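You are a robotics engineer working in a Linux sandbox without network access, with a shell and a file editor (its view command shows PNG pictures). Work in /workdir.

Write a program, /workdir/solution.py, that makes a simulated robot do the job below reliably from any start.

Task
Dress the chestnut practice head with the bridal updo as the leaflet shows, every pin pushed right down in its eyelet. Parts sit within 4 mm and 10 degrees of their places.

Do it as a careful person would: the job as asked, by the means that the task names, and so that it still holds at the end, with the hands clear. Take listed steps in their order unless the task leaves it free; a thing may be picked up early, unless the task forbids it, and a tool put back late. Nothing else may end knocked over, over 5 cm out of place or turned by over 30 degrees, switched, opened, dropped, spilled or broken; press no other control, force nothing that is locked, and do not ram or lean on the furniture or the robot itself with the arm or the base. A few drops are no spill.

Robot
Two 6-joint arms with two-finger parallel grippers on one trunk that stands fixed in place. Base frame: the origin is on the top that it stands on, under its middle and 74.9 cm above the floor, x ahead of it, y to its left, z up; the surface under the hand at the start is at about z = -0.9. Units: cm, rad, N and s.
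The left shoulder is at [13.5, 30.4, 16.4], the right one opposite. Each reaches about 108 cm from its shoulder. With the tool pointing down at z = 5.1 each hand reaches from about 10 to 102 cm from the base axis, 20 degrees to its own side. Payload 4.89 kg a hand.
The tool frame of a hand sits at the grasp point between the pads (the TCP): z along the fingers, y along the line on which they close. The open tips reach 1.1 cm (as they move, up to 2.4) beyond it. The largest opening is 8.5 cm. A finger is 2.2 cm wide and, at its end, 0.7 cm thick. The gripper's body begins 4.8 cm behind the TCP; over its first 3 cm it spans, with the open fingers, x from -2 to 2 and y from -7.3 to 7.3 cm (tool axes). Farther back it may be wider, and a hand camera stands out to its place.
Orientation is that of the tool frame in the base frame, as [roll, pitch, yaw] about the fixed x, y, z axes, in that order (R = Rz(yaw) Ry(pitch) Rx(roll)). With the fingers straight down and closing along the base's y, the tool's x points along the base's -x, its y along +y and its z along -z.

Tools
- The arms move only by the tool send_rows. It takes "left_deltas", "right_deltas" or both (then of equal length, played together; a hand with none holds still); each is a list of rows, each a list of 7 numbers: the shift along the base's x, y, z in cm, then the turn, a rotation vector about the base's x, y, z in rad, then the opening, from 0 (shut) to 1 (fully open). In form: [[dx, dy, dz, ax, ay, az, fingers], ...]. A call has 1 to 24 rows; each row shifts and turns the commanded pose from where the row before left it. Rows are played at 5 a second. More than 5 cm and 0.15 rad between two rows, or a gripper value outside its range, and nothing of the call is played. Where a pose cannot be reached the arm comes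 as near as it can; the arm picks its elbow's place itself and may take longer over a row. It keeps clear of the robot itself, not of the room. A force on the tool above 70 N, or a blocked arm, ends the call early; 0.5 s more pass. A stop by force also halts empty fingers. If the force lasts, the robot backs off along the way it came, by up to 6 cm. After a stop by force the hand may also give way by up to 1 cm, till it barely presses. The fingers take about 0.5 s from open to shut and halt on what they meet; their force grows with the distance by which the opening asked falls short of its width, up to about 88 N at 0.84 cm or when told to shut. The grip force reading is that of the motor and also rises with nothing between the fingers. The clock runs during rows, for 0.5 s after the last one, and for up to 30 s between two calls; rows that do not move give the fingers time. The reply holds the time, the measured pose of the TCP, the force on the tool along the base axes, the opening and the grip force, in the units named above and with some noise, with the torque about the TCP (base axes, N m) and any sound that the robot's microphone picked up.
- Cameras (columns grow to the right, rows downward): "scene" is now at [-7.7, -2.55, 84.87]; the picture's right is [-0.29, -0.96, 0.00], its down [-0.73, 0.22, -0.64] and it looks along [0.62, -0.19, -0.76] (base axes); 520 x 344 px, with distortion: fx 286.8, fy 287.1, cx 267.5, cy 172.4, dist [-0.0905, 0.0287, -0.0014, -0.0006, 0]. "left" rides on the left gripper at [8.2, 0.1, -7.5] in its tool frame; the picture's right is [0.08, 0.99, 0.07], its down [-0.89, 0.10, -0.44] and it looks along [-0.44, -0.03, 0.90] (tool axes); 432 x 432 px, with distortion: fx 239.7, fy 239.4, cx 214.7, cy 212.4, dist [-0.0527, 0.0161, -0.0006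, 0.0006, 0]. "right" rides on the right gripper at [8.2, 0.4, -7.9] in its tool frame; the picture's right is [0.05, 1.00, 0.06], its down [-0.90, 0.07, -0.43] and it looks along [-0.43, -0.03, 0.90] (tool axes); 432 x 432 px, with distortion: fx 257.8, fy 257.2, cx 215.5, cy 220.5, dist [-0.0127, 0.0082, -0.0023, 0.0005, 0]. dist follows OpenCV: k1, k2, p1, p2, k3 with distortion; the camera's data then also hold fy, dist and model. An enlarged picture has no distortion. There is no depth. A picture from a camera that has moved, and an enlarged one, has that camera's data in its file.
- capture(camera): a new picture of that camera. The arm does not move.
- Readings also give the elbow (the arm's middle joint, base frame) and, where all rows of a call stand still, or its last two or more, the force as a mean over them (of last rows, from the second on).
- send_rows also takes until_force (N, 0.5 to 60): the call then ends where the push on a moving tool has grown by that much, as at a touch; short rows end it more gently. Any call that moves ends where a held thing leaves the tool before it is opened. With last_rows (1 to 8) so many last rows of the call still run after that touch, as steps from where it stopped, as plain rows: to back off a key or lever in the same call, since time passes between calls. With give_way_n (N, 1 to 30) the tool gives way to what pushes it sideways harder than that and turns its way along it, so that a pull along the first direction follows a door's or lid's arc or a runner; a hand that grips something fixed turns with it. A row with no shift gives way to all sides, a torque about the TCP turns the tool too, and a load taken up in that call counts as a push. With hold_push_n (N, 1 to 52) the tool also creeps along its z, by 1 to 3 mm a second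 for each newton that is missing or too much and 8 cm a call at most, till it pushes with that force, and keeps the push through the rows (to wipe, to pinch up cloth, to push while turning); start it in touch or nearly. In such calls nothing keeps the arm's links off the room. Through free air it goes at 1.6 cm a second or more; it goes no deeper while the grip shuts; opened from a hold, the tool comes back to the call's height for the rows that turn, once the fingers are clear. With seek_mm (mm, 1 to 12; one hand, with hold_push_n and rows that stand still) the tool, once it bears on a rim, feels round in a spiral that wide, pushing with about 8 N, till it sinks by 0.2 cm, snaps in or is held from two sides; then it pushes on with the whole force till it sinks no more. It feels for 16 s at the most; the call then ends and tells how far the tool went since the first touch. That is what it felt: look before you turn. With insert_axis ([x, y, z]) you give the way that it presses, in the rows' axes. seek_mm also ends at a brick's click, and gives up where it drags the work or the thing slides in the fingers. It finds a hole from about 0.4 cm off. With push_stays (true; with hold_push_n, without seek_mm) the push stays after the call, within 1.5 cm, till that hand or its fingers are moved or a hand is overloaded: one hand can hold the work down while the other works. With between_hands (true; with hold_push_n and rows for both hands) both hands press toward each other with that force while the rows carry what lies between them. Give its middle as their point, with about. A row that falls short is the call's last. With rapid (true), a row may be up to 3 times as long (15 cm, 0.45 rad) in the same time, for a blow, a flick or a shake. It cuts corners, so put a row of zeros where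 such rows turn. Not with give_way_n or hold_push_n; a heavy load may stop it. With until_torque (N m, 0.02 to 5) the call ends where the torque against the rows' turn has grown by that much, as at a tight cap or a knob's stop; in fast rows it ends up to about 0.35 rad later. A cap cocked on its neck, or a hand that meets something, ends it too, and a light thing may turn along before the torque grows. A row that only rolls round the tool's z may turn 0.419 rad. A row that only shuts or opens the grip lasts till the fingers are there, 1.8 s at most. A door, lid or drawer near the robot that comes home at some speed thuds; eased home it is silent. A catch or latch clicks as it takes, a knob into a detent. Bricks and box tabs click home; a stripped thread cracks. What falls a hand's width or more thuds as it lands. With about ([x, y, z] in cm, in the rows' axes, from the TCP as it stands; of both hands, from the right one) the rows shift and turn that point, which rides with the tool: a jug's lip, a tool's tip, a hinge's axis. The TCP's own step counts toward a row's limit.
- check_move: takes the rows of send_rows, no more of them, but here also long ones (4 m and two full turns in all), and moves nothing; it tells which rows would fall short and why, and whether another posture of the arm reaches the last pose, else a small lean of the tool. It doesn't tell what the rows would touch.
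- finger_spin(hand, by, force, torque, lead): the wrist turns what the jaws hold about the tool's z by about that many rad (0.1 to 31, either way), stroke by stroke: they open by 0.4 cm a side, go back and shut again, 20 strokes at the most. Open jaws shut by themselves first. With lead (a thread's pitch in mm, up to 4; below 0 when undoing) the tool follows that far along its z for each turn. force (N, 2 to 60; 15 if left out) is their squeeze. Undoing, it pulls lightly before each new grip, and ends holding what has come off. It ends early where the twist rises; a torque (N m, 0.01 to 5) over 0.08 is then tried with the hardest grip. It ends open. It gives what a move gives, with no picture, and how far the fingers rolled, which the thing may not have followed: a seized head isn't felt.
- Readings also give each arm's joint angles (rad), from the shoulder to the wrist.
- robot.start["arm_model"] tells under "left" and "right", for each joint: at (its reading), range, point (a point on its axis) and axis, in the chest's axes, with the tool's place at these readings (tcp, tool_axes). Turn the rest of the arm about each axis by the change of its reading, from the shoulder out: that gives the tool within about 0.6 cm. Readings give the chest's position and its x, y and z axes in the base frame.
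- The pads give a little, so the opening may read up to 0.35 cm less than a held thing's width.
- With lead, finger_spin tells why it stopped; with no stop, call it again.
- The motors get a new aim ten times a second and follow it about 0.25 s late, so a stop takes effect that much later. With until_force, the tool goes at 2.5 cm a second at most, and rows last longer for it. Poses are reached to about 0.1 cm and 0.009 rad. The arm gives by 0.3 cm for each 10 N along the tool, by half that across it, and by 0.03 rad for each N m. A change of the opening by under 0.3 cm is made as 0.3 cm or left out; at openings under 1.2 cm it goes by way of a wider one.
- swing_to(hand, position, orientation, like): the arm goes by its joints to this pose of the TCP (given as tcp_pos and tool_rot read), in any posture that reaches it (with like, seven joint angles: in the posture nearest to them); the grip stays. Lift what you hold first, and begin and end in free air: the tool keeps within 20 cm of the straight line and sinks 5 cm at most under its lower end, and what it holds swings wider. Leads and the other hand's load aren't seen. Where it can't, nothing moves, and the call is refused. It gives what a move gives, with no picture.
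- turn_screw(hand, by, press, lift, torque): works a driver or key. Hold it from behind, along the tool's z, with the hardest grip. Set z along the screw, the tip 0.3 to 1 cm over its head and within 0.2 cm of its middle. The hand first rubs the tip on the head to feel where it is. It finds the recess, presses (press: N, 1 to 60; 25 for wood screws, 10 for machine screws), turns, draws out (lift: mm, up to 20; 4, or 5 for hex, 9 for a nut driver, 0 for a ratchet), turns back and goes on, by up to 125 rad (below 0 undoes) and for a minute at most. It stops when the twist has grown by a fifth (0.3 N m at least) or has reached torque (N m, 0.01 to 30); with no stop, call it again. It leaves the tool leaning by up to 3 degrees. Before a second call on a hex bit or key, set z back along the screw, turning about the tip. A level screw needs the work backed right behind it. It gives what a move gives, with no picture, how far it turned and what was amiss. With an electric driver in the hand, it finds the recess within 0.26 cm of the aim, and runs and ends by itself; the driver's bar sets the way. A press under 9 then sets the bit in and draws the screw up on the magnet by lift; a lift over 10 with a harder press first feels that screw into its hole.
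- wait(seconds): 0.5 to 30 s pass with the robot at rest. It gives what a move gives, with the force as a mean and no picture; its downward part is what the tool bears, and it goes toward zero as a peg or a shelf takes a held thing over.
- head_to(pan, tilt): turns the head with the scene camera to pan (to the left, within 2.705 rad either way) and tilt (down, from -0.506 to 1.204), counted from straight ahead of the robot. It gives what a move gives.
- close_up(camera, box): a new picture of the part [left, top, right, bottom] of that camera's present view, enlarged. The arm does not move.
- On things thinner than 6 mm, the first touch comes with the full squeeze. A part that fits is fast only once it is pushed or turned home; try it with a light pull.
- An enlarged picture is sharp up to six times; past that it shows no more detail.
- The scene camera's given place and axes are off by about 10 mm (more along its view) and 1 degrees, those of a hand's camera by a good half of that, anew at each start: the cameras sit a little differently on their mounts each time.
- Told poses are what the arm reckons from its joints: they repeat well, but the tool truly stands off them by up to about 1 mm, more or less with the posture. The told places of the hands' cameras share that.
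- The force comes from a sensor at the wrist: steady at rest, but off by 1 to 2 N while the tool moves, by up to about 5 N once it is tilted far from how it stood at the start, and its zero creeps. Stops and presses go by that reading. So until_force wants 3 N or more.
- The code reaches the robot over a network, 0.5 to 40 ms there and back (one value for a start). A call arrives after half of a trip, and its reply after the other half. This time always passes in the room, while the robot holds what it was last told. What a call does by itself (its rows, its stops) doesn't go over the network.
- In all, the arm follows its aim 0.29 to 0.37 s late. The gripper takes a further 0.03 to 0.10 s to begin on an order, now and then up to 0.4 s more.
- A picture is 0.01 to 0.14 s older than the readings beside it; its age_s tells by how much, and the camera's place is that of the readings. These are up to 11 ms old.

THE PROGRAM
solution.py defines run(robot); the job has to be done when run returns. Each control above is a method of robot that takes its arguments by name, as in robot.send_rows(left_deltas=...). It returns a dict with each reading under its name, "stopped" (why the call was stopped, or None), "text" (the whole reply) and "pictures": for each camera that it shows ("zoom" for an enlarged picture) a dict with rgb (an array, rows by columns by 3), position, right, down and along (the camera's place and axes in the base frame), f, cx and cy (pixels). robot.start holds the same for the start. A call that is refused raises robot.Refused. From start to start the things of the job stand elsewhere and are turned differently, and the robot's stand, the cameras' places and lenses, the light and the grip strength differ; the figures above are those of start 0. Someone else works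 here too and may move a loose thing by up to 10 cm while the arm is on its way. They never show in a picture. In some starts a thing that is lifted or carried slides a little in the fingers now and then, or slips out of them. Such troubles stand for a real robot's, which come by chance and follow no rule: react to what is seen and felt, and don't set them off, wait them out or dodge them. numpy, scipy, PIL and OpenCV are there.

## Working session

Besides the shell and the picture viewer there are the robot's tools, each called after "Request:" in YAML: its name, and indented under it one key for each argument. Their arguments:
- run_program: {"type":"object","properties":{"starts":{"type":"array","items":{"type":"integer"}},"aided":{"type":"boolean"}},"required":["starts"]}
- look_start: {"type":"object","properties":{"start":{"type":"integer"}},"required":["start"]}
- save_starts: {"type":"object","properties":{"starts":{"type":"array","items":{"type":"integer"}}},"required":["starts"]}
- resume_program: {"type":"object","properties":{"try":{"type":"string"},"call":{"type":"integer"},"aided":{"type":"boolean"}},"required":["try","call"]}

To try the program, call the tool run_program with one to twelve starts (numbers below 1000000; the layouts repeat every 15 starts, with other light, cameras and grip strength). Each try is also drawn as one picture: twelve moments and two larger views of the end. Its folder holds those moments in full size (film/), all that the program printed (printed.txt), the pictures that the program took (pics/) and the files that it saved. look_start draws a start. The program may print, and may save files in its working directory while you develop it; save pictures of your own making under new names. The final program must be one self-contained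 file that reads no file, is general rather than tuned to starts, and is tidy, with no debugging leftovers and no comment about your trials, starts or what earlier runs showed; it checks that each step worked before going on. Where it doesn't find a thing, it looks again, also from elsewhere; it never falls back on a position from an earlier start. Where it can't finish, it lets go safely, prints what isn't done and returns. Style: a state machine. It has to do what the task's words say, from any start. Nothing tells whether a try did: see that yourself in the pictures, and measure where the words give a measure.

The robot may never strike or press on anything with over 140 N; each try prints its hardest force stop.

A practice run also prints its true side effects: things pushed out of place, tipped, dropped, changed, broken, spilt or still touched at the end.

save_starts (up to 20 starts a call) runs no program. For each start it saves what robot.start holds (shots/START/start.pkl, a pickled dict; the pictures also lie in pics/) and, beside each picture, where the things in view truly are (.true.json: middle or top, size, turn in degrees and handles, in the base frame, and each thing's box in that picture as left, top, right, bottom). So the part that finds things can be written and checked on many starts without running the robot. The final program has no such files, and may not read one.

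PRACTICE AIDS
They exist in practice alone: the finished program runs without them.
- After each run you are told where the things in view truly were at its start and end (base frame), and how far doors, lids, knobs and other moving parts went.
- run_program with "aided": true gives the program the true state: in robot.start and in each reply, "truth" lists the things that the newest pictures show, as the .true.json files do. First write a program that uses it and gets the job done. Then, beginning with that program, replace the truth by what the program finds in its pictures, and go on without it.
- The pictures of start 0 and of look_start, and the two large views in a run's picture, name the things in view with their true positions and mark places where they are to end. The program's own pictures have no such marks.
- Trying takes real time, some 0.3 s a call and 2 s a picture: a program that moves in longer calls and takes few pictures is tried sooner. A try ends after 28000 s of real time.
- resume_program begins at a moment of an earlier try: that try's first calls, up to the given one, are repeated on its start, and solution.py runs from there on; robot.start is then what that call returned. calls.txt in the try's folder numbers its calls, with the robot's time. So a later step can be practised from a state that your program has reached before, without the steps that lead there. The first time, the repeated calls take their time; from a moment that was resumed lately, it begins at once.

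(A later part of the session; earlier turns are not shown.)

```bash
cd /workdir && cat src/h_job.py src/dbg.py src/dbg2.py
```

```text
# ---------------------------------------------------------------- the job

class Job:
    """The state machine. Each state is a method that returns the next state."""
    MOST_SETBACKS = 30
    # For the left arm, from the head's foot: where the camera goes and what it looks at. The right arm mirrors them.
    SURVEY = (((12, 16, 45), (2, 16, 0)), ((14, 44, 45), (-4, 32, 0)), ((-12, 58, 45), (-18, 36, 0)),
              ((-24, 38, 48), (-2, 26, 0)), ((-30, 8, 48), (-14, 10, 0)))

    def __init__(self, robot):
        self.robot, self.random = robot, np.random.default_rng(0)
        self.bench = Bench(np.array([80.0, 0, 0]), 0.0)
        self.arms = [Arm(robot, hand, self.obstacles) for hand in HANDS]
        self.arms[0].partner, self.arms[1].partner = self.arms[::-1]
        self.part = self.move = self.hold = self.seat = self.put = None
        self.hair, self.views = {}, []
        self.surveys = self.setbacks = self.misses = self.detours = 0
        self.gauged = self.direct = False
        self.in_doubt = True

    def obstacles(self):
        return self.bench.obstacles()

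    def run(self):
        state = self.find_head
        while state:
            state = self.step(state)
        if self.bench.wanted():
            print("Not done:", ", ".join(self.bench.wanted()))

    def step(self, state):
        try:
            return state()
        except (Setback, self.robot.Refused) as trouble:
            print(f"Setback in {state.__name__}: {trouble}.")
            self.setbacks += 1
            self.in_doubt |= isinstance(trouble, Mislaid)
            return self.recover if self.setbacks < self.MOST_SETBACKS + 5 else None

    # -- states that find the work

    def find_head(self):
        for arm in self.arms:
            arm.park()
        for pan, tilt in ((0.0, 0.85), (0.3, 0.75), (-0.3, 0.75), (0.0, 0.6)):
            self.robot.head_to(pan=pan, tilt=tilt)
            found = find_head_roughly(Picture(self.robot.capture(camera="scene")["pictures"]["scene"], np.zeros(6)))
            if found:
                self.bench, self.hair = Bench(*found), {}
                return self.calibrate
        raise Setback("the head was not found")

    def calibrate(self):
        """Looks at the stub's eyelet from all sides: that gives its place and the errors of the cameras' mounts."""
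        tops, hair = [], {}
        for arm in self.arms:
            fit = self.fit_mount(arm)
            tops.append(fit.point)
            self.bench.set_head(np.mean(tops, 0), (fit.point[2] + 0.9) / HEAD_HEIGHT)
            angles, radii = grid(np.arange(60) * np.pi / 30, np.arange(2, 5.5, 0.3))
            hair[arm] = colours([view for view, _ in fit.views], fit.point - 2.7 * UP + heading(angles) * radii[:, None])
        if norm(tops[0] - tops[1]) > 0.5:
            raise Setback("the two cameras disagree about the stub")
        self.hair = hair
        return self.survey

    def fit_mount(self, arm):
        fit, sights = MountFit(self.bench.top), sights_round((0.7, 0.95, 1.25), 12)
        for _ in range(16):
            if len(fit.views) < 3:
                aims = ((0, -0.25),) if len(fit.views) < 2 else ((-0.5, -0.5), (0.5, -0.5), (0, 0.12), (-0.5, 0), (0.5, 0))
                distances = (22, 28) if len(fit.views) < 2 else (14, 19, 30)
                postures = np.vstack([arm.viewpoints(fit.point, sights, distance, aim)[0]
                                      for distance in distances for aim in aims])
            merits = fit.gain(*arm.camera_pose(*arm.linkage.pose(postures))) - 0.3 * arm.effort(postures)
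            arm.travel(postures[np.argmax(merits + self.random.uniform(0, 0.3, len(merits)) - 9 * (arm.effort(postures) < 0.3))])
            postures = postures[arm.effort(postures) > 0.3]
            width = 12 if len(fit.views) < 2 else 6
            picture = arm.close_up(fit.point, width)
            eyelet = find_eyelet(picture, fit.point, width)
            if eyelet is not None:
                fit.add(picture, picture.project(eyelet))
                arm.fix = fit.fix
            if np.sum(fit.misses < 0.12) >= 9:
                return fit
        raise Setback(f"the {arm.hand} camera does not find the stub's eyelet")

    def survey(self):
        """Looks over the whole table, each time from somewhat other places, and takes stock."""
        bench, pictures = self.bench, []
        for arm in self.arms[::-1]:
            mirror, own = np.array([1, np.sign(arm.linkage.base[1]), 1]), []
            arm.set_grip(MAX_OPENING)
            arm.partner.park()
            for eye, target in self.SURVEY:
                eye = eye + self.random.uniform(-1, 1, 3) * [12, 12, 4] * min(self.surveys, 1)
                arm.look_from(bench.at(mirror * eye), bench.at(mirror * target))
                own += arm.overview()
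            arm.palette.learn(self.hair[arm], colours(own, bench.area(1.0, (-22, 14), (-45, 45))))
            pictures += own
        self.surveys += 1
        mask_above(pictures, [bench.head] + bench.worn, bench.floor + 5)
        if not self.gauged:
            self.gauge(pictures)
        bench.take_stock(pictures)
        if bench.wanted()[0] in bench.missing() or (bench.missing() and self.surveys < 3):
            raise Mislaid(f"not every {bench.missing()[0]} was found")
        self.in_doubt = False
        return self.inspect

    def gauge(self, pictures):
        """Finds the size of the things from how far the ring lies below the stub, and the way that the head faces."""
        bench = self.bench
        places = bench.area(1.0)
        ring = find_hoop(bench.kit["ring"], pictures, places[norm(places - bench.at((0, 0, 0))) > 10])
        if ring is None:
            raise Mislaid("the ring was not found")
        views = self.look_at(ring, 2)
        ring = max((fit_hoop(kit(scale)["ring"], ring.centre, views) for scale in np.arange(0.88, 1.13, 0.015)),
                   key=lambda fit: fit.share(views, fit.shape.pieces[1:], 0.08))
        scale = (bench.top[2] - ring.centre[2] - ring.shape.top) / 20.9
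        if abs(scale - ring.shape.scale) > 0.035:
            raise Mislaid("the ring's size does not agree with the head's")
        bench.set_head(bench.top, scale)
        screw = find_screws(pictures, bench.head, bench.scale)
        if screw is None:
            raise Mislaid("the screws of the head's foot were not found")
        bench.direction, self.gauged = wrap(screw - np.pi / 4, np.pi / 2), True

    def look_at(self, thing, count):
        """Close pictures of a thing from different sides, by the nearer arm if that gets a plain view."""
        others = self.bench.things(thing)
        blockers = [obstacle for other in others for obstacle in other.obstacles()]
        pictures = []
        for _ in range(count):
            views = []
            for arm in sorted(self.arms, key=lambda arm: norm(arm.linkage.base - thing.centre) - 15 * (arm is self.arm)):
                if not views or views[0][1] > 0.3:
                    views.append((*arm.best_view(thing.landmarks(), blockers, (0.65, 0.9, 1.15, 1.4), (27, 38), pictures), arm))
            posture, _, arm = min(views, key=lambda view: view[1])
            if posture is None:
                raise Setback(f"there is no view of the {thing.name}")
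            arm.travel(posture)
            pictures.append(arm.close_up(thing.centre, 2 * thing.shape.section.reach + 4))
        mask_above(pictures, [other for other in others if not isinstance(other.shape, Pin)], thing.centre[2] + 1)
        return pictures

    # -- states that fetch a part

    def inspect(self):
        """Chooses the next part, one that lies badly before one that stands, and finds its exact pose."""
        bench = self.bench
        if not bench.wanted():
            return self.finish
        choices = [thing for thing in bench.loose if thing.name == bench.wanted()[0]]
        if not choices:
            return self.survey
        part = self.part = min(choices, key=lambda thing: 3 * bench.troubles(thing) + thing.axis[2] - 2 * (thing is self.part))
        self.views = self.look_at(part, 2)
        seen = bench.locate(part, self.views)
        if seen.share(self.views, part.shape.bulk, 0.4) < 0.5:
            raise Mislaid(f"the {part.name} is not where it was")
        part.centre, part.axes = seen.centre, seen.axes
        return self.plan

    def plan(self):
        """Plans to bring the part straight to a seat, or else to a better place on the table."""
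        bench, part = self.bench, self.part
        obstacles, seats = bench.obstacles(part), Poses.into(*bench.seats(), 3.0)
        holds = holds_for(part.shape)
        for hold in holds:
            hold.cost += self.random.uniform(0, 4 * bench.troubles(part))

        def aside(arm):
            return resting_poses(arm, part, bench)

        direct = plan_move(self.arms, part, holds, Poses.of(part, 36), lambda arm: seats, obstacles)
        self.move, patience = direct, 4 + 3 * self.detours
        if not direct or direct.cost > patience + 4:
            detour = plan_move(self.arms, part, holds, Poses.of(part, 36), aside, obstacles)
            if isinstance(part.shape, Pin) and (not detour or detour.take.cost > 4.5):
                detour = min(filter(None, (detour, plan_rescue(self.arms, part, aside, bench))),
                             key=lambda move: move.take.cost - 2 * (move is detour), default=None)
            if detour and (not direct or detour.cost + patience < direct.cost):
                self.move = detour
        if not self.move:
            raise Setback(f"there is no way to take the {part.name}")
        self.arm, self.put, self.direct = self.move.arm, self.move.put, self.move is direct
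        return self.pick

    def pick(self):
        arm, take, part = self.arm, self.move.take, self.part
        arm.set_grip(take.opening)
        arm.go_to(take.place + take.empty_way, take.axes)
        picture = arm.close_up(part.centre, 2 * part.shape.section.reach + 2)
        if part.share([picture], part.shape.bulk, 0.5) < 0.35 / (1 + 3 * self.bench.troubles(part)):
            raise Setback(f"the {part.name} seems to have moved")
        arm.slide(take.place + 0.2 * take.empty_way, take.axes) and arm.slide(take.place, take.axes, 0.25)
        if norm(arm.place - take.place) > 0.45:
            raise Mislaid(f"the fingers met something at the {part.name}")
        if take.hold.scrapes:
            arm.slide(take.place - 0.5 * UP, take.axes, 0.06, 3)
        arm.set_grip(take.hold.width - (0.9 * part.shape.radius if part.name == "curl" else 0.8))
        arm.settle()
        if not arm.grips():
            raise Mislaid(f"the fingers missed the {part.name}")
        self.hold, arm.load, self.misses = take.hold.as_seen(part, arm), take.hold.load(part.shape), 0
        self.bench.loose.remove(part)
        if not arm.slide(arm.place + take.loaded_way, until_force=15) or not arm.grips():
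            arm.set_grip(take.opening)
            raise Mislaid(f"the {part.name} did not come along")
        return self.carry

    def carry(self):
        arm, put = self.arm, self.put
        arm.go_to(put.place + put.loaded_way, put.axes)
        if not arm.grips():
            raise Mislaid(f"the {self.part.name} slipped out")
        return self.align if self.direct else self.lay_down

    def lay_down(self):
        arm, put, part = self.arm, self.put, self.part
        arm.slide(put.place + UP, put.axes) and arm.slide(put.place, put.axes, 0.25, 3)
        laid = self.hold.carried(part.shape, arm)
        part.centre, part.axes = laid.centre, laid.axes
        self.let_go()
        self.bench.loose.append(part)
        self.detours += 1
        if self.detours > 4:
            raise Setback(f"the {part.name} finds no good place on the table")
        return self.inspect

    def let_go(self):
        arm = self.arm
        arm.set_grip(self.hold.width + self.hold.plays[-1])
        self.hold, arm.load = None, arm.load[:0]
        arm.slide(arm.place + self.put.empty_way, until_force=10)

    # -- states that fit a part

    def align(self):
        """Holds the part just over its seat, sees how it truly sits in the fingers, and sets it right."""
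        arm, bench, put = self.arm, self.bench, self.put
        seats, depth = bench.seats()
        self.seat = min(seats, key=lambda seat: norm(seat.centre - put.centre))
        arm.slide(self.at_rim() + UP, put.axes)
        held = self.see_held()
        if held is None:
            return self.try_again()
        self.hold = self.hold.as_seen(held, arm)
        self.put = best_stance(arm, self.hold, held.shape, Poses.into([self.seat], depth, 1.0, swung(held.axes, UP), 10),
                               bench.obstacles())
        if self.put is None:
            raise Setback(f"the {held.name} sits badly in the fingers")
        if norm(turn_between(arm.axes, self.put.axes)) < 0.25:
            return self.lower
        arm.slide(arm.place + 2 * UP)
        arm.go_to(self.at_rim() + 3 * UP, self.put.axes)
        return self.try_again()

    def at_rim(self):
        """Where the tool is when the held part is about to enter its seat."""
        return self.put.place + self.seat.centre - self.put.centre + self.bench.seats()[1] * UP

    def try_again(self):
        self.misses += 1
        if self.misses > 4:
            raise Setback(f"the {self.part.name} does not go in")
        return self.align

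    def see_held(self):
        """The held part as its own hand's camera and the other one show it; after a miss it takes a view more."""
        arm, watcher, shape = self.arm, self.arm.partner, self.part.shape
        expected = self.hold.carried(shape, arm)
        blockers = self.bench.obstacles()[1:] + arm.fingers() + expected.bulk()
        if isinstance(shape, Hoop):
            points, width, elevations = expected.landmarks(), 2 * shape.radius + 3, (0.6, 0.8, 1.0)
        else:
            eyelet = self.seat.centre + shape.collar * UP
            points = np.vstack([eyelet + 0.3 * UP, expected.centre + np.c_[[shape.bottom, shape.bottom + 1.2]] * expected.axis])
            width, elevations = 8, (0.3, 0.45, 0.6, 0.8)
        picture, plain, partial, spoilt = arm.close_up(points.mean(0), width), [], [], []
        if in_sight(picture.place, points, blockers, 0.9).min() < 0:
            picture, partial = None, [picture]
        while len(plain) < 2 + min(self.misses, 1):
            if picture is None:
                posture, _ = watcher.best_view(points, blockers + arm.body(0), elevations, (24, 32), plain, spoilt)
                if posture is None:
                    raise Setback(f"there is no view of the held {shape.name}")
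                watcher.travel(posture)
                picture = watcher.close_up(points.mean(0), width)
            confusing = isinstance(shape, Pin) and len(spoilt) < 3 and brass_behind(picture, expected) > 0.13
            (spoilt if confusing else plain).append(picture)
            picture = None
        self.views = partial + plain
        if isinstance(shape, Hoop):
            held, telling = refit(expected, shape.pieces[1:], self.views, 0.3, 0.05), shape.pieces[1:]
        else:
            for picture in self.views:
                register(picture, eyelet, shape.scale)
            held, telling = fit_held_pin(expected, self.views, arm.axes[:, 1]), shape.pieces[:-1]
        return held if held.share(plain, telling) > 0.25 / (1 + self.misses) else None

    def lower(self):
        """Lowers the part into its seat and lets it go. A pin that is half in can pull its bun or ring into place."""
        arm, put, rim, is_pin = self.arm, self.put, self.at_rim(), isinstance(self.part.shape, Pin)
        arm.slide(rim + 0.7 * UP, put.axes)
        arm.slide(rim + 0.3 * UP, put.axes)
        arm.slide(rim - 0.9 * UP, put.axes, 0.12, 3)
        if arm.place[2] > rim[2] - 0.75:
            arm.slide(rim + UP, until_force=15)
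            return self.try_again()
        shift = self.bench.correction(self.seat) if is_pin else np.zeros(3)
        if shift.any():
            arm.slide(arm.place + shift, put.axes, 0.1, 3)
        arm.slide(np.r_[arm.place[:2], put.place[2]], put.axes, 0.25, 3)
        self.let_go()
        self.bench.worn.append(self.seat)
        self.detours = 0
        return self.press if is_pin and not shift.any() else self.check_hoop

    def check_hoop(self):
        """Finds the bun or ring on the head, newly put on or moved; its eyelets are the seats of the pins."""
        bench, is_new = self.bench, isinstance(self.seat.shape, Hoop)
        hoop = self.seat if is_new else bench.bearer(self.seat.name)
        eyelets = list(itertools.compress(hoop.shape.pieces[1:], bench.vacant(hoop.landmarks())))
        self.views = self.look_at(hoop, 2)
        seen = refit(hoop, eyelets, self.views, [0.3, 0.3, 0.3 * is_new], [0.05 * is_new, 0.05 * is_new, 0.05])
        if seen.share(self.views, eyelets) > 0.3:
            bench.move_worn(hoop, seen)
        elif is_new:
            bench.worn.pop()
            raise Mislaid(f"the {hoop.name} is not on the head")
        return self.inspect if is_new else self.press

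    def press(self):
        """Pushes the pin right down with the shut fingertips; where they stop tells whether it is home."""
        arm, seat, bench = self.arm, self.seat, self.bench
        stances = [best_stance(arm, hold, seat.shape, Poses.of(seat, 24, 2.5), bench.obstacles(seat))
                   for hold in pressing_holds(seat.shape)]
        stance = min(filter(None, stances), key=lambda s: s.hold.cost + s.cost + norm(turn_between(arm.axes, s.axes)))
        arm.set_grip(0)
        arm.go_to(stance.place + stance.loaded_way, stance.axes)
        for force in (6, 25, 6):
            arm.slide(stance.place - (0.5 + 0.04 * force) * UP, stance.axes, 0.2, force)
            self.proud = arm.place[2] - stance.place[2]
            arm.back_off()
            if self.proud < 0.15 and force < 10:
                break
        if not -0.6 < self.proud < 0.35:
            bench.worn.pop()
            raise Mislaid(f"the {seat.name} is not in its eyelet")
        return self.inspect

    # -- states that end things

    def recover(self):
        """Gets the hand into free air and chooses where to take the job up again."""
        arm = self.arm
        arm.settle()
        if self.part:
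            self.bench.trouble_spots.append(self.part.centre)
        if self.hold and not arm.grips():
            self.hold, arm.load, self.in_doubt = None, arm.load[:0], True
        arm.back_off()
        if self.hold:
            return self.set_aside
        if self.setbacks >= self.MOST_SETBACKS:
            return self.finish
        if not self.hair:
            return self.find_head
        return self.survey if self.in_doubt else self.inspect

    def set_aside(self):
        """Plans to lay the held part on the table, or else to put it back."""
        rest = resting_poses(self.arm, self.hold.carried(self.part.shape, self.arm), self.bench)
        self.put = best_stance(self.arm, self.hold, self.part.shape, rest, self.bench.obstacles()) or self.move.take
        self.direct = False
        return self.carry

    def finish(self):
        for arm in (self.arm, self.arm.partner):
            arm.park()


def run(robot):
    Job(robot).run()

import pickle, time, os
class Spy:
    """debug wrapper: logs every call and reply"""
    def __init__(s, robot):
        s._r = robot; s.start = robot.start; s.Refused = robot.Refused; s.log = []; s.tag = ''; s.truth = robot.start.get('truth'); s.n=0; s.last=robot.start
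        s._add('start', {}, robot.start)
    def _add(s, name, kw, rep):
        rec = dict(rep)
        rec['pictures'] = {c: dict(p, rgb=cv2.imencode('.jpg', np.ascontiguousarray(p['rgb'][:, :, ::-1]), [cv2.IMWRITE_JPEG_QUALITY, 97, cv2.IMWRITE_JPEG_SAMPLING_FACTOR, cv2.IMWRITE_JPEG_SAMPLING_FACTOR_444])[1].tobytes()) for c, p in rep.get('pictures', {}).items()}
        with open('log%02d.pkl' % (s.n//100), 'ab') as f: pickle.dump((s.n, s.tag, name, kw, rec, time.time()), f)
        s.n+=1
    def __getattr__(s, name):
        fn = getattr(s._r, name)
        def call(**kw):
            rep = fn(**kw)
            s._add(name, kw, rep); s.last = rep
            if rep.get('truth'): s.truth = rep['truth']
            return rep
        return call

import sys, types, io, copyreg, traceback
cv2.setNumThreads(1)
_m = types.ModuleType('sol'); _m.__dict__.update(globals()); sys.modules['sol'] = _m
for _c in list(globals().values()):
    if isinstance(_c, type) and _c.__module__ == Job.__module__ and _c.__name__ in _m.__dict__ and _c.__module__ != 'x':
        try: _c.__module__ = 'sol' if _c is not Job else _c.__module__
        except TypeError: pass
Job.__module__ = 'sol'
_si = Section.__init__
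def _sinit(s, c): s._c = c; _si(s, c)
Section.__init__ = _sinit; Section.__getstate__ = lambda s: {'c': s._c}; Section.__setstate__ = lambda s, d: _sinit(s, d['c'])
def _pget(s):
    d = dict(s.__dict__, maps={}); d['rgb'] = cv2.imencode('.jpg', s.rgb, [cv2.IMWRITE_JPEG_QUALITY, 97, cv2.IMWRITE_JPEG_SAMPLING_FACTOR, cv2.IMWRITE_JPEG_SAMPLING_FACTOR_444])[1]; d['masked'] = cv2.imencode('.png', s.masked)[1]; return d
def _pset(s, d): s.__dict__.update(d, rgb=cv2.imdecode(d['rgb'], 1), masked=cv2.imdecode(d['masked'], 0))
Picture.__getstate__ = _pget; Picture.__setstate__ = _pset
class _P(pickle.Pickler):
    def persistent_id(s, o): return 'robot' if isinstance(o, Spy) else None
def load_state(fn, robot):
    u = pickle.Unpickler(open(fn, 'rb')); u.persistent_load = lambda k: robot; return u.load()
Job.MOST_SETBACKS = 8
RESUME = None; STOP_AT = None
def hook(job, name): pass
def run(robot):
    np.set_printoptions(precision=2, suppress=True, linewidth=200)
    spy = Spy(robot); k = 0; sys.stdout = open('trace.txt', 'a')
    if RESUME: job, name, _ = load_state(RESUME, spy); state = getattr(job, name)
    else: job = Job(spy); state = job.find_head
    while state:
        name = state.__name__; spy.tag = '%d %s' % (k, name)
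        job.hair = {a: h[::max(1, len(h) // 800)] for a, h in job.hair.items()}
        with open('states%02d.pkl' % (k // 40), 'ab') as f:
            b = io.BytesIO(); _P(b).dump((job, name, spy.n)); pickle.dump((k, name, spy.n, b.getvalue()), f)
        t0 = time.process_time(); n0 = spy.n
        state = hook(job, name) or job.step(state)
        p = job.part; s = ''
        if name == 'survey': s = f'scale {job.bench.scale:.3f} top {job.bench.top} dir {np.degrees(job.bench.direction):.1f} fittings {len(job.bench.fittings)}'
        if name in ('inspect', 'lay_down') and p: s = f'{p.name} {p.centre} {p.axis}'
        if name == 'plan' and job.move: s = f'{job.arm.hand} direct={job.direct} cost {job.move.cost:.1f} slant {np.degrees(angle_between(job.move.take.hold.axes[:,2],-UP)):.0f}'
        if name == 'pick': s = f'w {job.arm.opening} of {job.move.take.hold.width:.2f} gf {job.arm.squeeze}'
        if name == 'align' and job.hold and job.put and state == job.lower:
            h = job.hold.carried(p.shape, job.arm); s = f'off {h.centre-job.seat.centre} axis {h.axis} short {(job.put.centre-job.seat.centre)[2]:.2f} shares {np.array([h.share([v], h.shape.pieces[:1] if isinstance(h.shape,Pin) else h.shape.pieces[1:]) for v in job.views])}'
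        if name == 'press': s = f'proud {job.proud:.2f}'
        if name == 'check_hoop' and job.bench.worn: h = job.seat if isinstance(job.seat.shape, Hoop) else job.bench.bearer(job.seat.name); q = job.bench.hoop_seat(h.name); s = f'{h.name} off {h.centre-q.centre} turn {np.degrees(turn_between(q.axes,h.axes))}'
        print(f'[{k}] {name} n={n0} t={spy.last.get("time_s")} cpu={time.process_time()-t0:.1f} {s}', flush=True); k += 1
        if STOP_AT and len(job.bench.worn) >= STOP_AT and name != 'finish': state = job.finish
def states(run):
    out = {}
    import glob
    for fn in sorted(glob.glob(run + '/states*.pkl')):
        with open(fn, 'rb') as f:
            while True:
                try: k, name, n, b = pickle.load(f)
                except EOFError: break
                out[k] = (name, n, b)
    return out
def load_state(spec, robot):
    u = pickle.Unpickler(io.BytesIO(spec if isinstance(spec, bytes) else states(spec[0])[spec[1]][2])); u.persistent_load = lambda k: robot; return u.load()
def resume(run, k, robot):
    np.set_printoptions(precision=2, suppress=True, linewidth=200)
    job, name, _ = load_state(('/workdir/runs/' + run.replace('_', '_start'), k), Spy(robot))
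    if 'left_tcp_pos' in robot.start:
        for a in job.arms: a._read(robot.start)
    return job
def true_thing(job, name):
    t = [t for t in job.robot.truth or [] if name in t['name']]
    return [(np.round(x['middle'], 2), x.get('turn_deg', x.get('turn'))) for x in t]
```

```bash
cd /workdir && python ts.py 034
```

```text
034_start18 presses 14 proud -0.27..0.02 laydowns 4 maxcpu 15.2
  [1] n=5 calibrate: the right camera does not find the stub's eyelet. | 
  [4] n=86 calibrate: the right arm finds no free way. | 
  [16] bun off [-0.13 0.06 0.07] turn [-0.93 -0.21 -0.57]
  [23] ring off [-0.08 0.06 0.2 ] turn [ 0.49 0.49 -1.52]
  [46] ring off [-0.01 -0.04 0.2 ] turn [ 0.49 0.5 -0.06]
  [66] n=548 align: the blossom sits badly in the fingers. | blossom [80.83 17.09 3.88] [ 0.03 -0.1 0.99]
  [71] n=560 inspect: the blossom is not where it was. | blossom [67.32 16.26 2.62] [ 0.13 -0.08 0.99]
  [104] n=760 carry: the right arm was stopped: stopped in row 8 (right hand): the held thing left the tool; . | curl [ 81.06 -53.6 0.92] [-0.96 -0.29 -0.01]
  [111] n=825 align: there is no view of the held curl. | curl [ 76.96 -21.63 0.99] [ 0.57 -0.82 -0. ]
034_start19 presses 12 proud -0.14..0.02 laydowns 6 maxcpu 18.1
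  [10] bun off [-0.05 0.09 0.14] turn [ 0.16 -0.61 0.09]
  [17] ring off [0.07 0.33 0.1 ] turn [-0.35 0.63 0.19]
  [24] ring off [0.08 0.12 0.1 ] turn [-0.35 0.63 0.15]
  [119] n=830 align: there is no view of the held curl. | curl [53.04 29.29 0.86] [ 0.19 0.98 -0. ]
  [125] n=849 plan: there is no way to take the curl. | curl [91.11 3.7 0.37] [-0.03 0. -1. ]
  [142] n=950 plan: there is no way to take the curl. | curl [91.17 3.82 0.46] [-0. 0.02 -1. ]
  [149] n=975 align: there is no view of the held curl. | curl [52.46 29.5 0.88] [ 0.51 -0.86 0. ]
  [163] n=1041 plan: there is no way to take the curl. | curl [91.1 3.71 0.47] [ 0.01 0.02 -1. ]
  [166] n=1047 plan: there is no way to take the curl. | curl [91.1 3.68 0.41] [-0. -0.01 -1. ]
  [169] n=1053 plan: there is no way to take the curl. | curl [91.1 3.7 0.42] [-0. -0. -1.]
  [172] n=1059 plan: there is no way to take the curl. | curl [91.1 3.69 0.4 ] [-0. -0.01 -1. ]
034_start21 presses 14 proud -0.29..0.08 laydowns 7 maxcpu 18.3
  [5] n=131 pick: the bun did not come along. | bun [60.45 17.37 1.17] [0. 0. 1.]
  [15] bun off [ 0.27 -0.06 0.19] turn [-0.43 -1.8 0.63]
  [22] ring off [-0.04 0.09 0.14] turn [ 0.52 -1.77 1.03]
  [61] ring off [-0.06 0.22 0.14] turn [ 0.49 -1.78 -0.64]
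  [86] n=679 align: the blossom sits badly in the fingers. | blossom [79.05 41.72 3.87] [ 0.11 -0.07 0.99]
  [91] n=691 inspect: the blossom is not where it was. | blossom [67.8 36.43 2.38] [ 0.12 -0.06 0.99]
  [97] n=756 carry: the left arm was stopped: stopped in row 16 (left hand): the held thing left the tool; . | blossom [71.15 41.67 0.57] [0.73 0.54 0.41]
  [125] bun off [-0. 0.05 0.19] turn [-0.45 -1.79 -0.82]
  [178] n=1225 align: the rose sits badly in the fingers. | rose [ 89.72 -20.03 6.5 ] [ 0.06 -0.02 1. ]
034_start22 presses 14 proud -0.14..0.07 laydowns 6 maxcpu 18.2
  [10] bun off [-0.09 0.13 0.12] turn [0.1 0.06 0.72]
  [17] ring off [-0.17 -0.3 0.09] turn [ 0.13 0.13 -0.4 ]
  [25] ring off [-0.1 -0.24 0.09] turn [0.13 0.13 0.22]
  [34] ring off [-0.07 -0.11 0.09] turn [ 0.13 0.13 -1.22]
  [45] ring off [-0.04 0.01 0.09] turn [ 0.13 0.13 -0.18]
  [151] n=1038 lower again curl
034_start23 presses 14 proud -0.26..0.01 laydowns 3 maxcpu 18.5
  [1] n=5 calibrate: the right arm finds no free way. | 
  [13] bun off [ 0.06 -0.03 0.16] turn [-0.45 -0.32 -0.16]
  [20] ring off [-0.09 0.1 0.28] turn [0.66 0.05 0.25]
  [56] n=430 carry: the left arm was stopped: stopped in row 5 (left hand): the held thing left the tool; . | blossom [73.7 61.05 0.26] [ 0.16 -0.99 0.01]
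  [103] n=729 pick: the curl seems to have moved. | curl [ 81.24 -35.27 -0. ] [-0. 0.01 -1. ]
  [128] n=872 lower again curl
034_start24 presses 14 proud -0.13..0.14 laydowns 6 maxcpu 17.3
  [10] bun off [-0.08 0.06 0.01] turn [ 0.62 -0.44 1.21]
  [18] ring off [0.09 0.39 0.06] turn [-0.5 -0.61 1.44]
  [26] ring off [0.14 0.16 0.06] turn [-0.5 -0.61 1.14]
  [35] ring off [0.21 0.13 0.06] turn [-0.5 -0.61 1.43]
  [44] ring off [0.24 0.03 0.06] turn [-0.51 -0.61 0.64]
  [53] ring off [0.09 0.06 0.06] turn [-0.51 -0.61 0.4 ]
  [68] n=509 align: there is no view of the held blossom. | blossom [69.66 58.22 3.87] [ 0.02 -0.02 1. ]
  [99] n=691 pick: the curl seems to have moved. | curl [ 88.11 -27.42 0.36] [ 0. 0.01 -1. ]
034_start25 presses 12 proud -0.33..0.05 laydowns 1 maxcpu 17.7
  [1] n=5 calibrate: the right arm finds no free way. | 
  [13] bun off [0.02 0.03 0.16] turn [-0.28 -0.03 0.1 ]
  [20] ring off [ 0.14 -0.07 0.22] turn [ 1.39 1.17 -0.46]
  [52] ring off [0.07 0.05 0.22] turn [ 1.39 1.17 -0.41]
  [122] n=824 pick: the fingers missed the curl. | curl [85.11 11.12 0.83] [-0.12 0.99 -0.02]
  [124] n=833 survey: not every curl was found. | curl [85.11 11.12 0.83] [-0.12 0.99 -0.02]
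  [126] n=878 survey: not every curl was found. | curl [85.11 11.12 0.83] [-0.12 0.99 -0.02]
  [128] n=923 survey: not every curl was found. | curl [85.11 11.12 0.83] [-0.12 0.99 -0.02]
  [130] n=968 survey: not every curl was found. | curl [85.11 11.12 0.83] [-0.12 0.99 -0.02]
  [132] n=1013 survey: not every curl was found. | curl [85.11 11.12 0.83] [-0.12 0.99 -0.02]
  [134] n=1058 survey: not every curl was found. | curl [85.11 11.12 0.83] [-0.12 0.99 -0.02]
034_start26 presses 14 proud -0.2..0.01 laydowns 6 maxcpu 18.7
  [10] bun off [-0.1 -0.04 0.18] turn [-1. 0.19 -0.31]
  [17] ring off [-0.11 0.1 0.09] turn [-0.12 0.03 -0.23]
  [77] n=593 align: the blossom does not go in. | blossom [82.86 34.62 4.22] [ 0.1 -0.05 0.99]
  [98] n=691 pick: the curl seems to have moved. | curl [ 89.81 -31.96 0.71] [ 0. 0.01 -1. ]
  [157] n=1010 align: there is no view of the held curl. | curl [57.71 11.71 1.17] [-0.51 0.86 0.03]
  [169] n=1069 lower again curl
034_start27 presses 14 proud -0.24..0.08 laydowns 7 maxcpu 18.4
  [1] n=5 calibrate: the right arm finds no free way. | 
  [13] bun off [-0.07 -0.01 0.21] turn [-0.18 -1.36 -0.16]
  [21] ring off [-0.06 -0.1 0.1 ] turn [-0.5 0.26 0.97]
  [39] n=374 lower again pearl
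  [131] n=899 align: there is no view of the held curl. | curl [ 64.43 -20.38 1.22] [-0.48 0.88 0. ]
034_start28 presses 0 proud 0..0 laydowns 0 maxcpu 4.0

034_start29 presses 12 proud -0.15..0.08 laydowns 1 maxcpu 19.0
  [9] bun off [ 0.05 -0.04 0.19] turn [-0.32 -1. 2.86]
  [17] ring off [ 0.09 -0.09 0.05] turn [-0.62 0.25 0.93]
  [87] n=628 align: there is no view of the held curl. | curl [ 65.68 -49.55 1.3 ] [-0.99 0.11 0.04]
  [90] n=641 carry: the right arm was stopped: stopped in row 11 (right hand): the held thing left the tool; . | curl [ 65.68 -49.55 1.3 ] [-0.99 0.11 0.04]
  [110] n=794 plan: there is no way to take the curl. | curl [ 80.99 -47.14 1.28] [-0.46 -0.89 0. ]
  [134] n=918 plan: there is no way to take the curl. | curl [ 81. -47.13 1.29] [-0.47 -0.88 0.02]
  [137] n=926 plan: there is no way to take the curl. | curl [ 80.96 -47.12 1.27] [-0.48 -0.88 0.02]
  [140] n=934 plan: there is no way to take the curl. | curl [ 80.97 -47.12 1.23] [-0.47 -0.88 0.02]
  [143] n=942 plan: there is no way to take the curl. | curl [ 80.97 -47.13 1.28] [-0.47 -0.88 0.02]
  [146] n=950 plan: there is no way to take the curl. | curl [ 80.98 -47.1 1.34] [-0.47 -0.88 0.02]
034_start31 presses 12 proud -0.38..-0.07 laydowns 1 maxcpu 19.2
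  [9] bun off [ 0.11 -0.13 0.22] turn [-0.42 -1.07 -1.17]
  [16] ring off [ 0.16 -0.04 0.22] turn [-1.17 -1. -0.8 ]
  [23] ring off [-0.15 -0. 0.22] turn [-1.16 -1.01 0.27]
  [117] n=781 plan: there is no way to take the curl. | curl [94.83 -8.89 1.2 ] [ 0.99 -0.13 0.04]
  [120] n=787 plan: there is no way to take the curl. | curl [94.78 -8.87 1.29] [ 0.99 -0.12 0.05]
  [123] n=793 plan: there is no way to take the curl. | curl [94.8 -8.85 1.27] [ 0.99 -0.11 0.03]
  [126] n=799 plan: there is no way to take the curl. | curl [94.78 -8.86 1.29] [ 0.99 -0.11 0.04]
  [129] n=805 plan: there is no way to take the curl. | curl [94.75 -8.87 1.27] [ 0.99 -0.11 0.03]
  [132] n=811 plan: there is no way to take the curl. | curl [94.76 -8.85 1.25] [ 0.99 -0.12 0.03]
  [135] n=817 plan: there is no way to take the curl. | curl [94.75 -8.87 1.31] [ 0.99 -0.11 0.03]
  [138] n=823 plan: there is no way to take the curl. | curl [94.77 -8.84 1.22] [ 0.99 -0.1 0.02]
```

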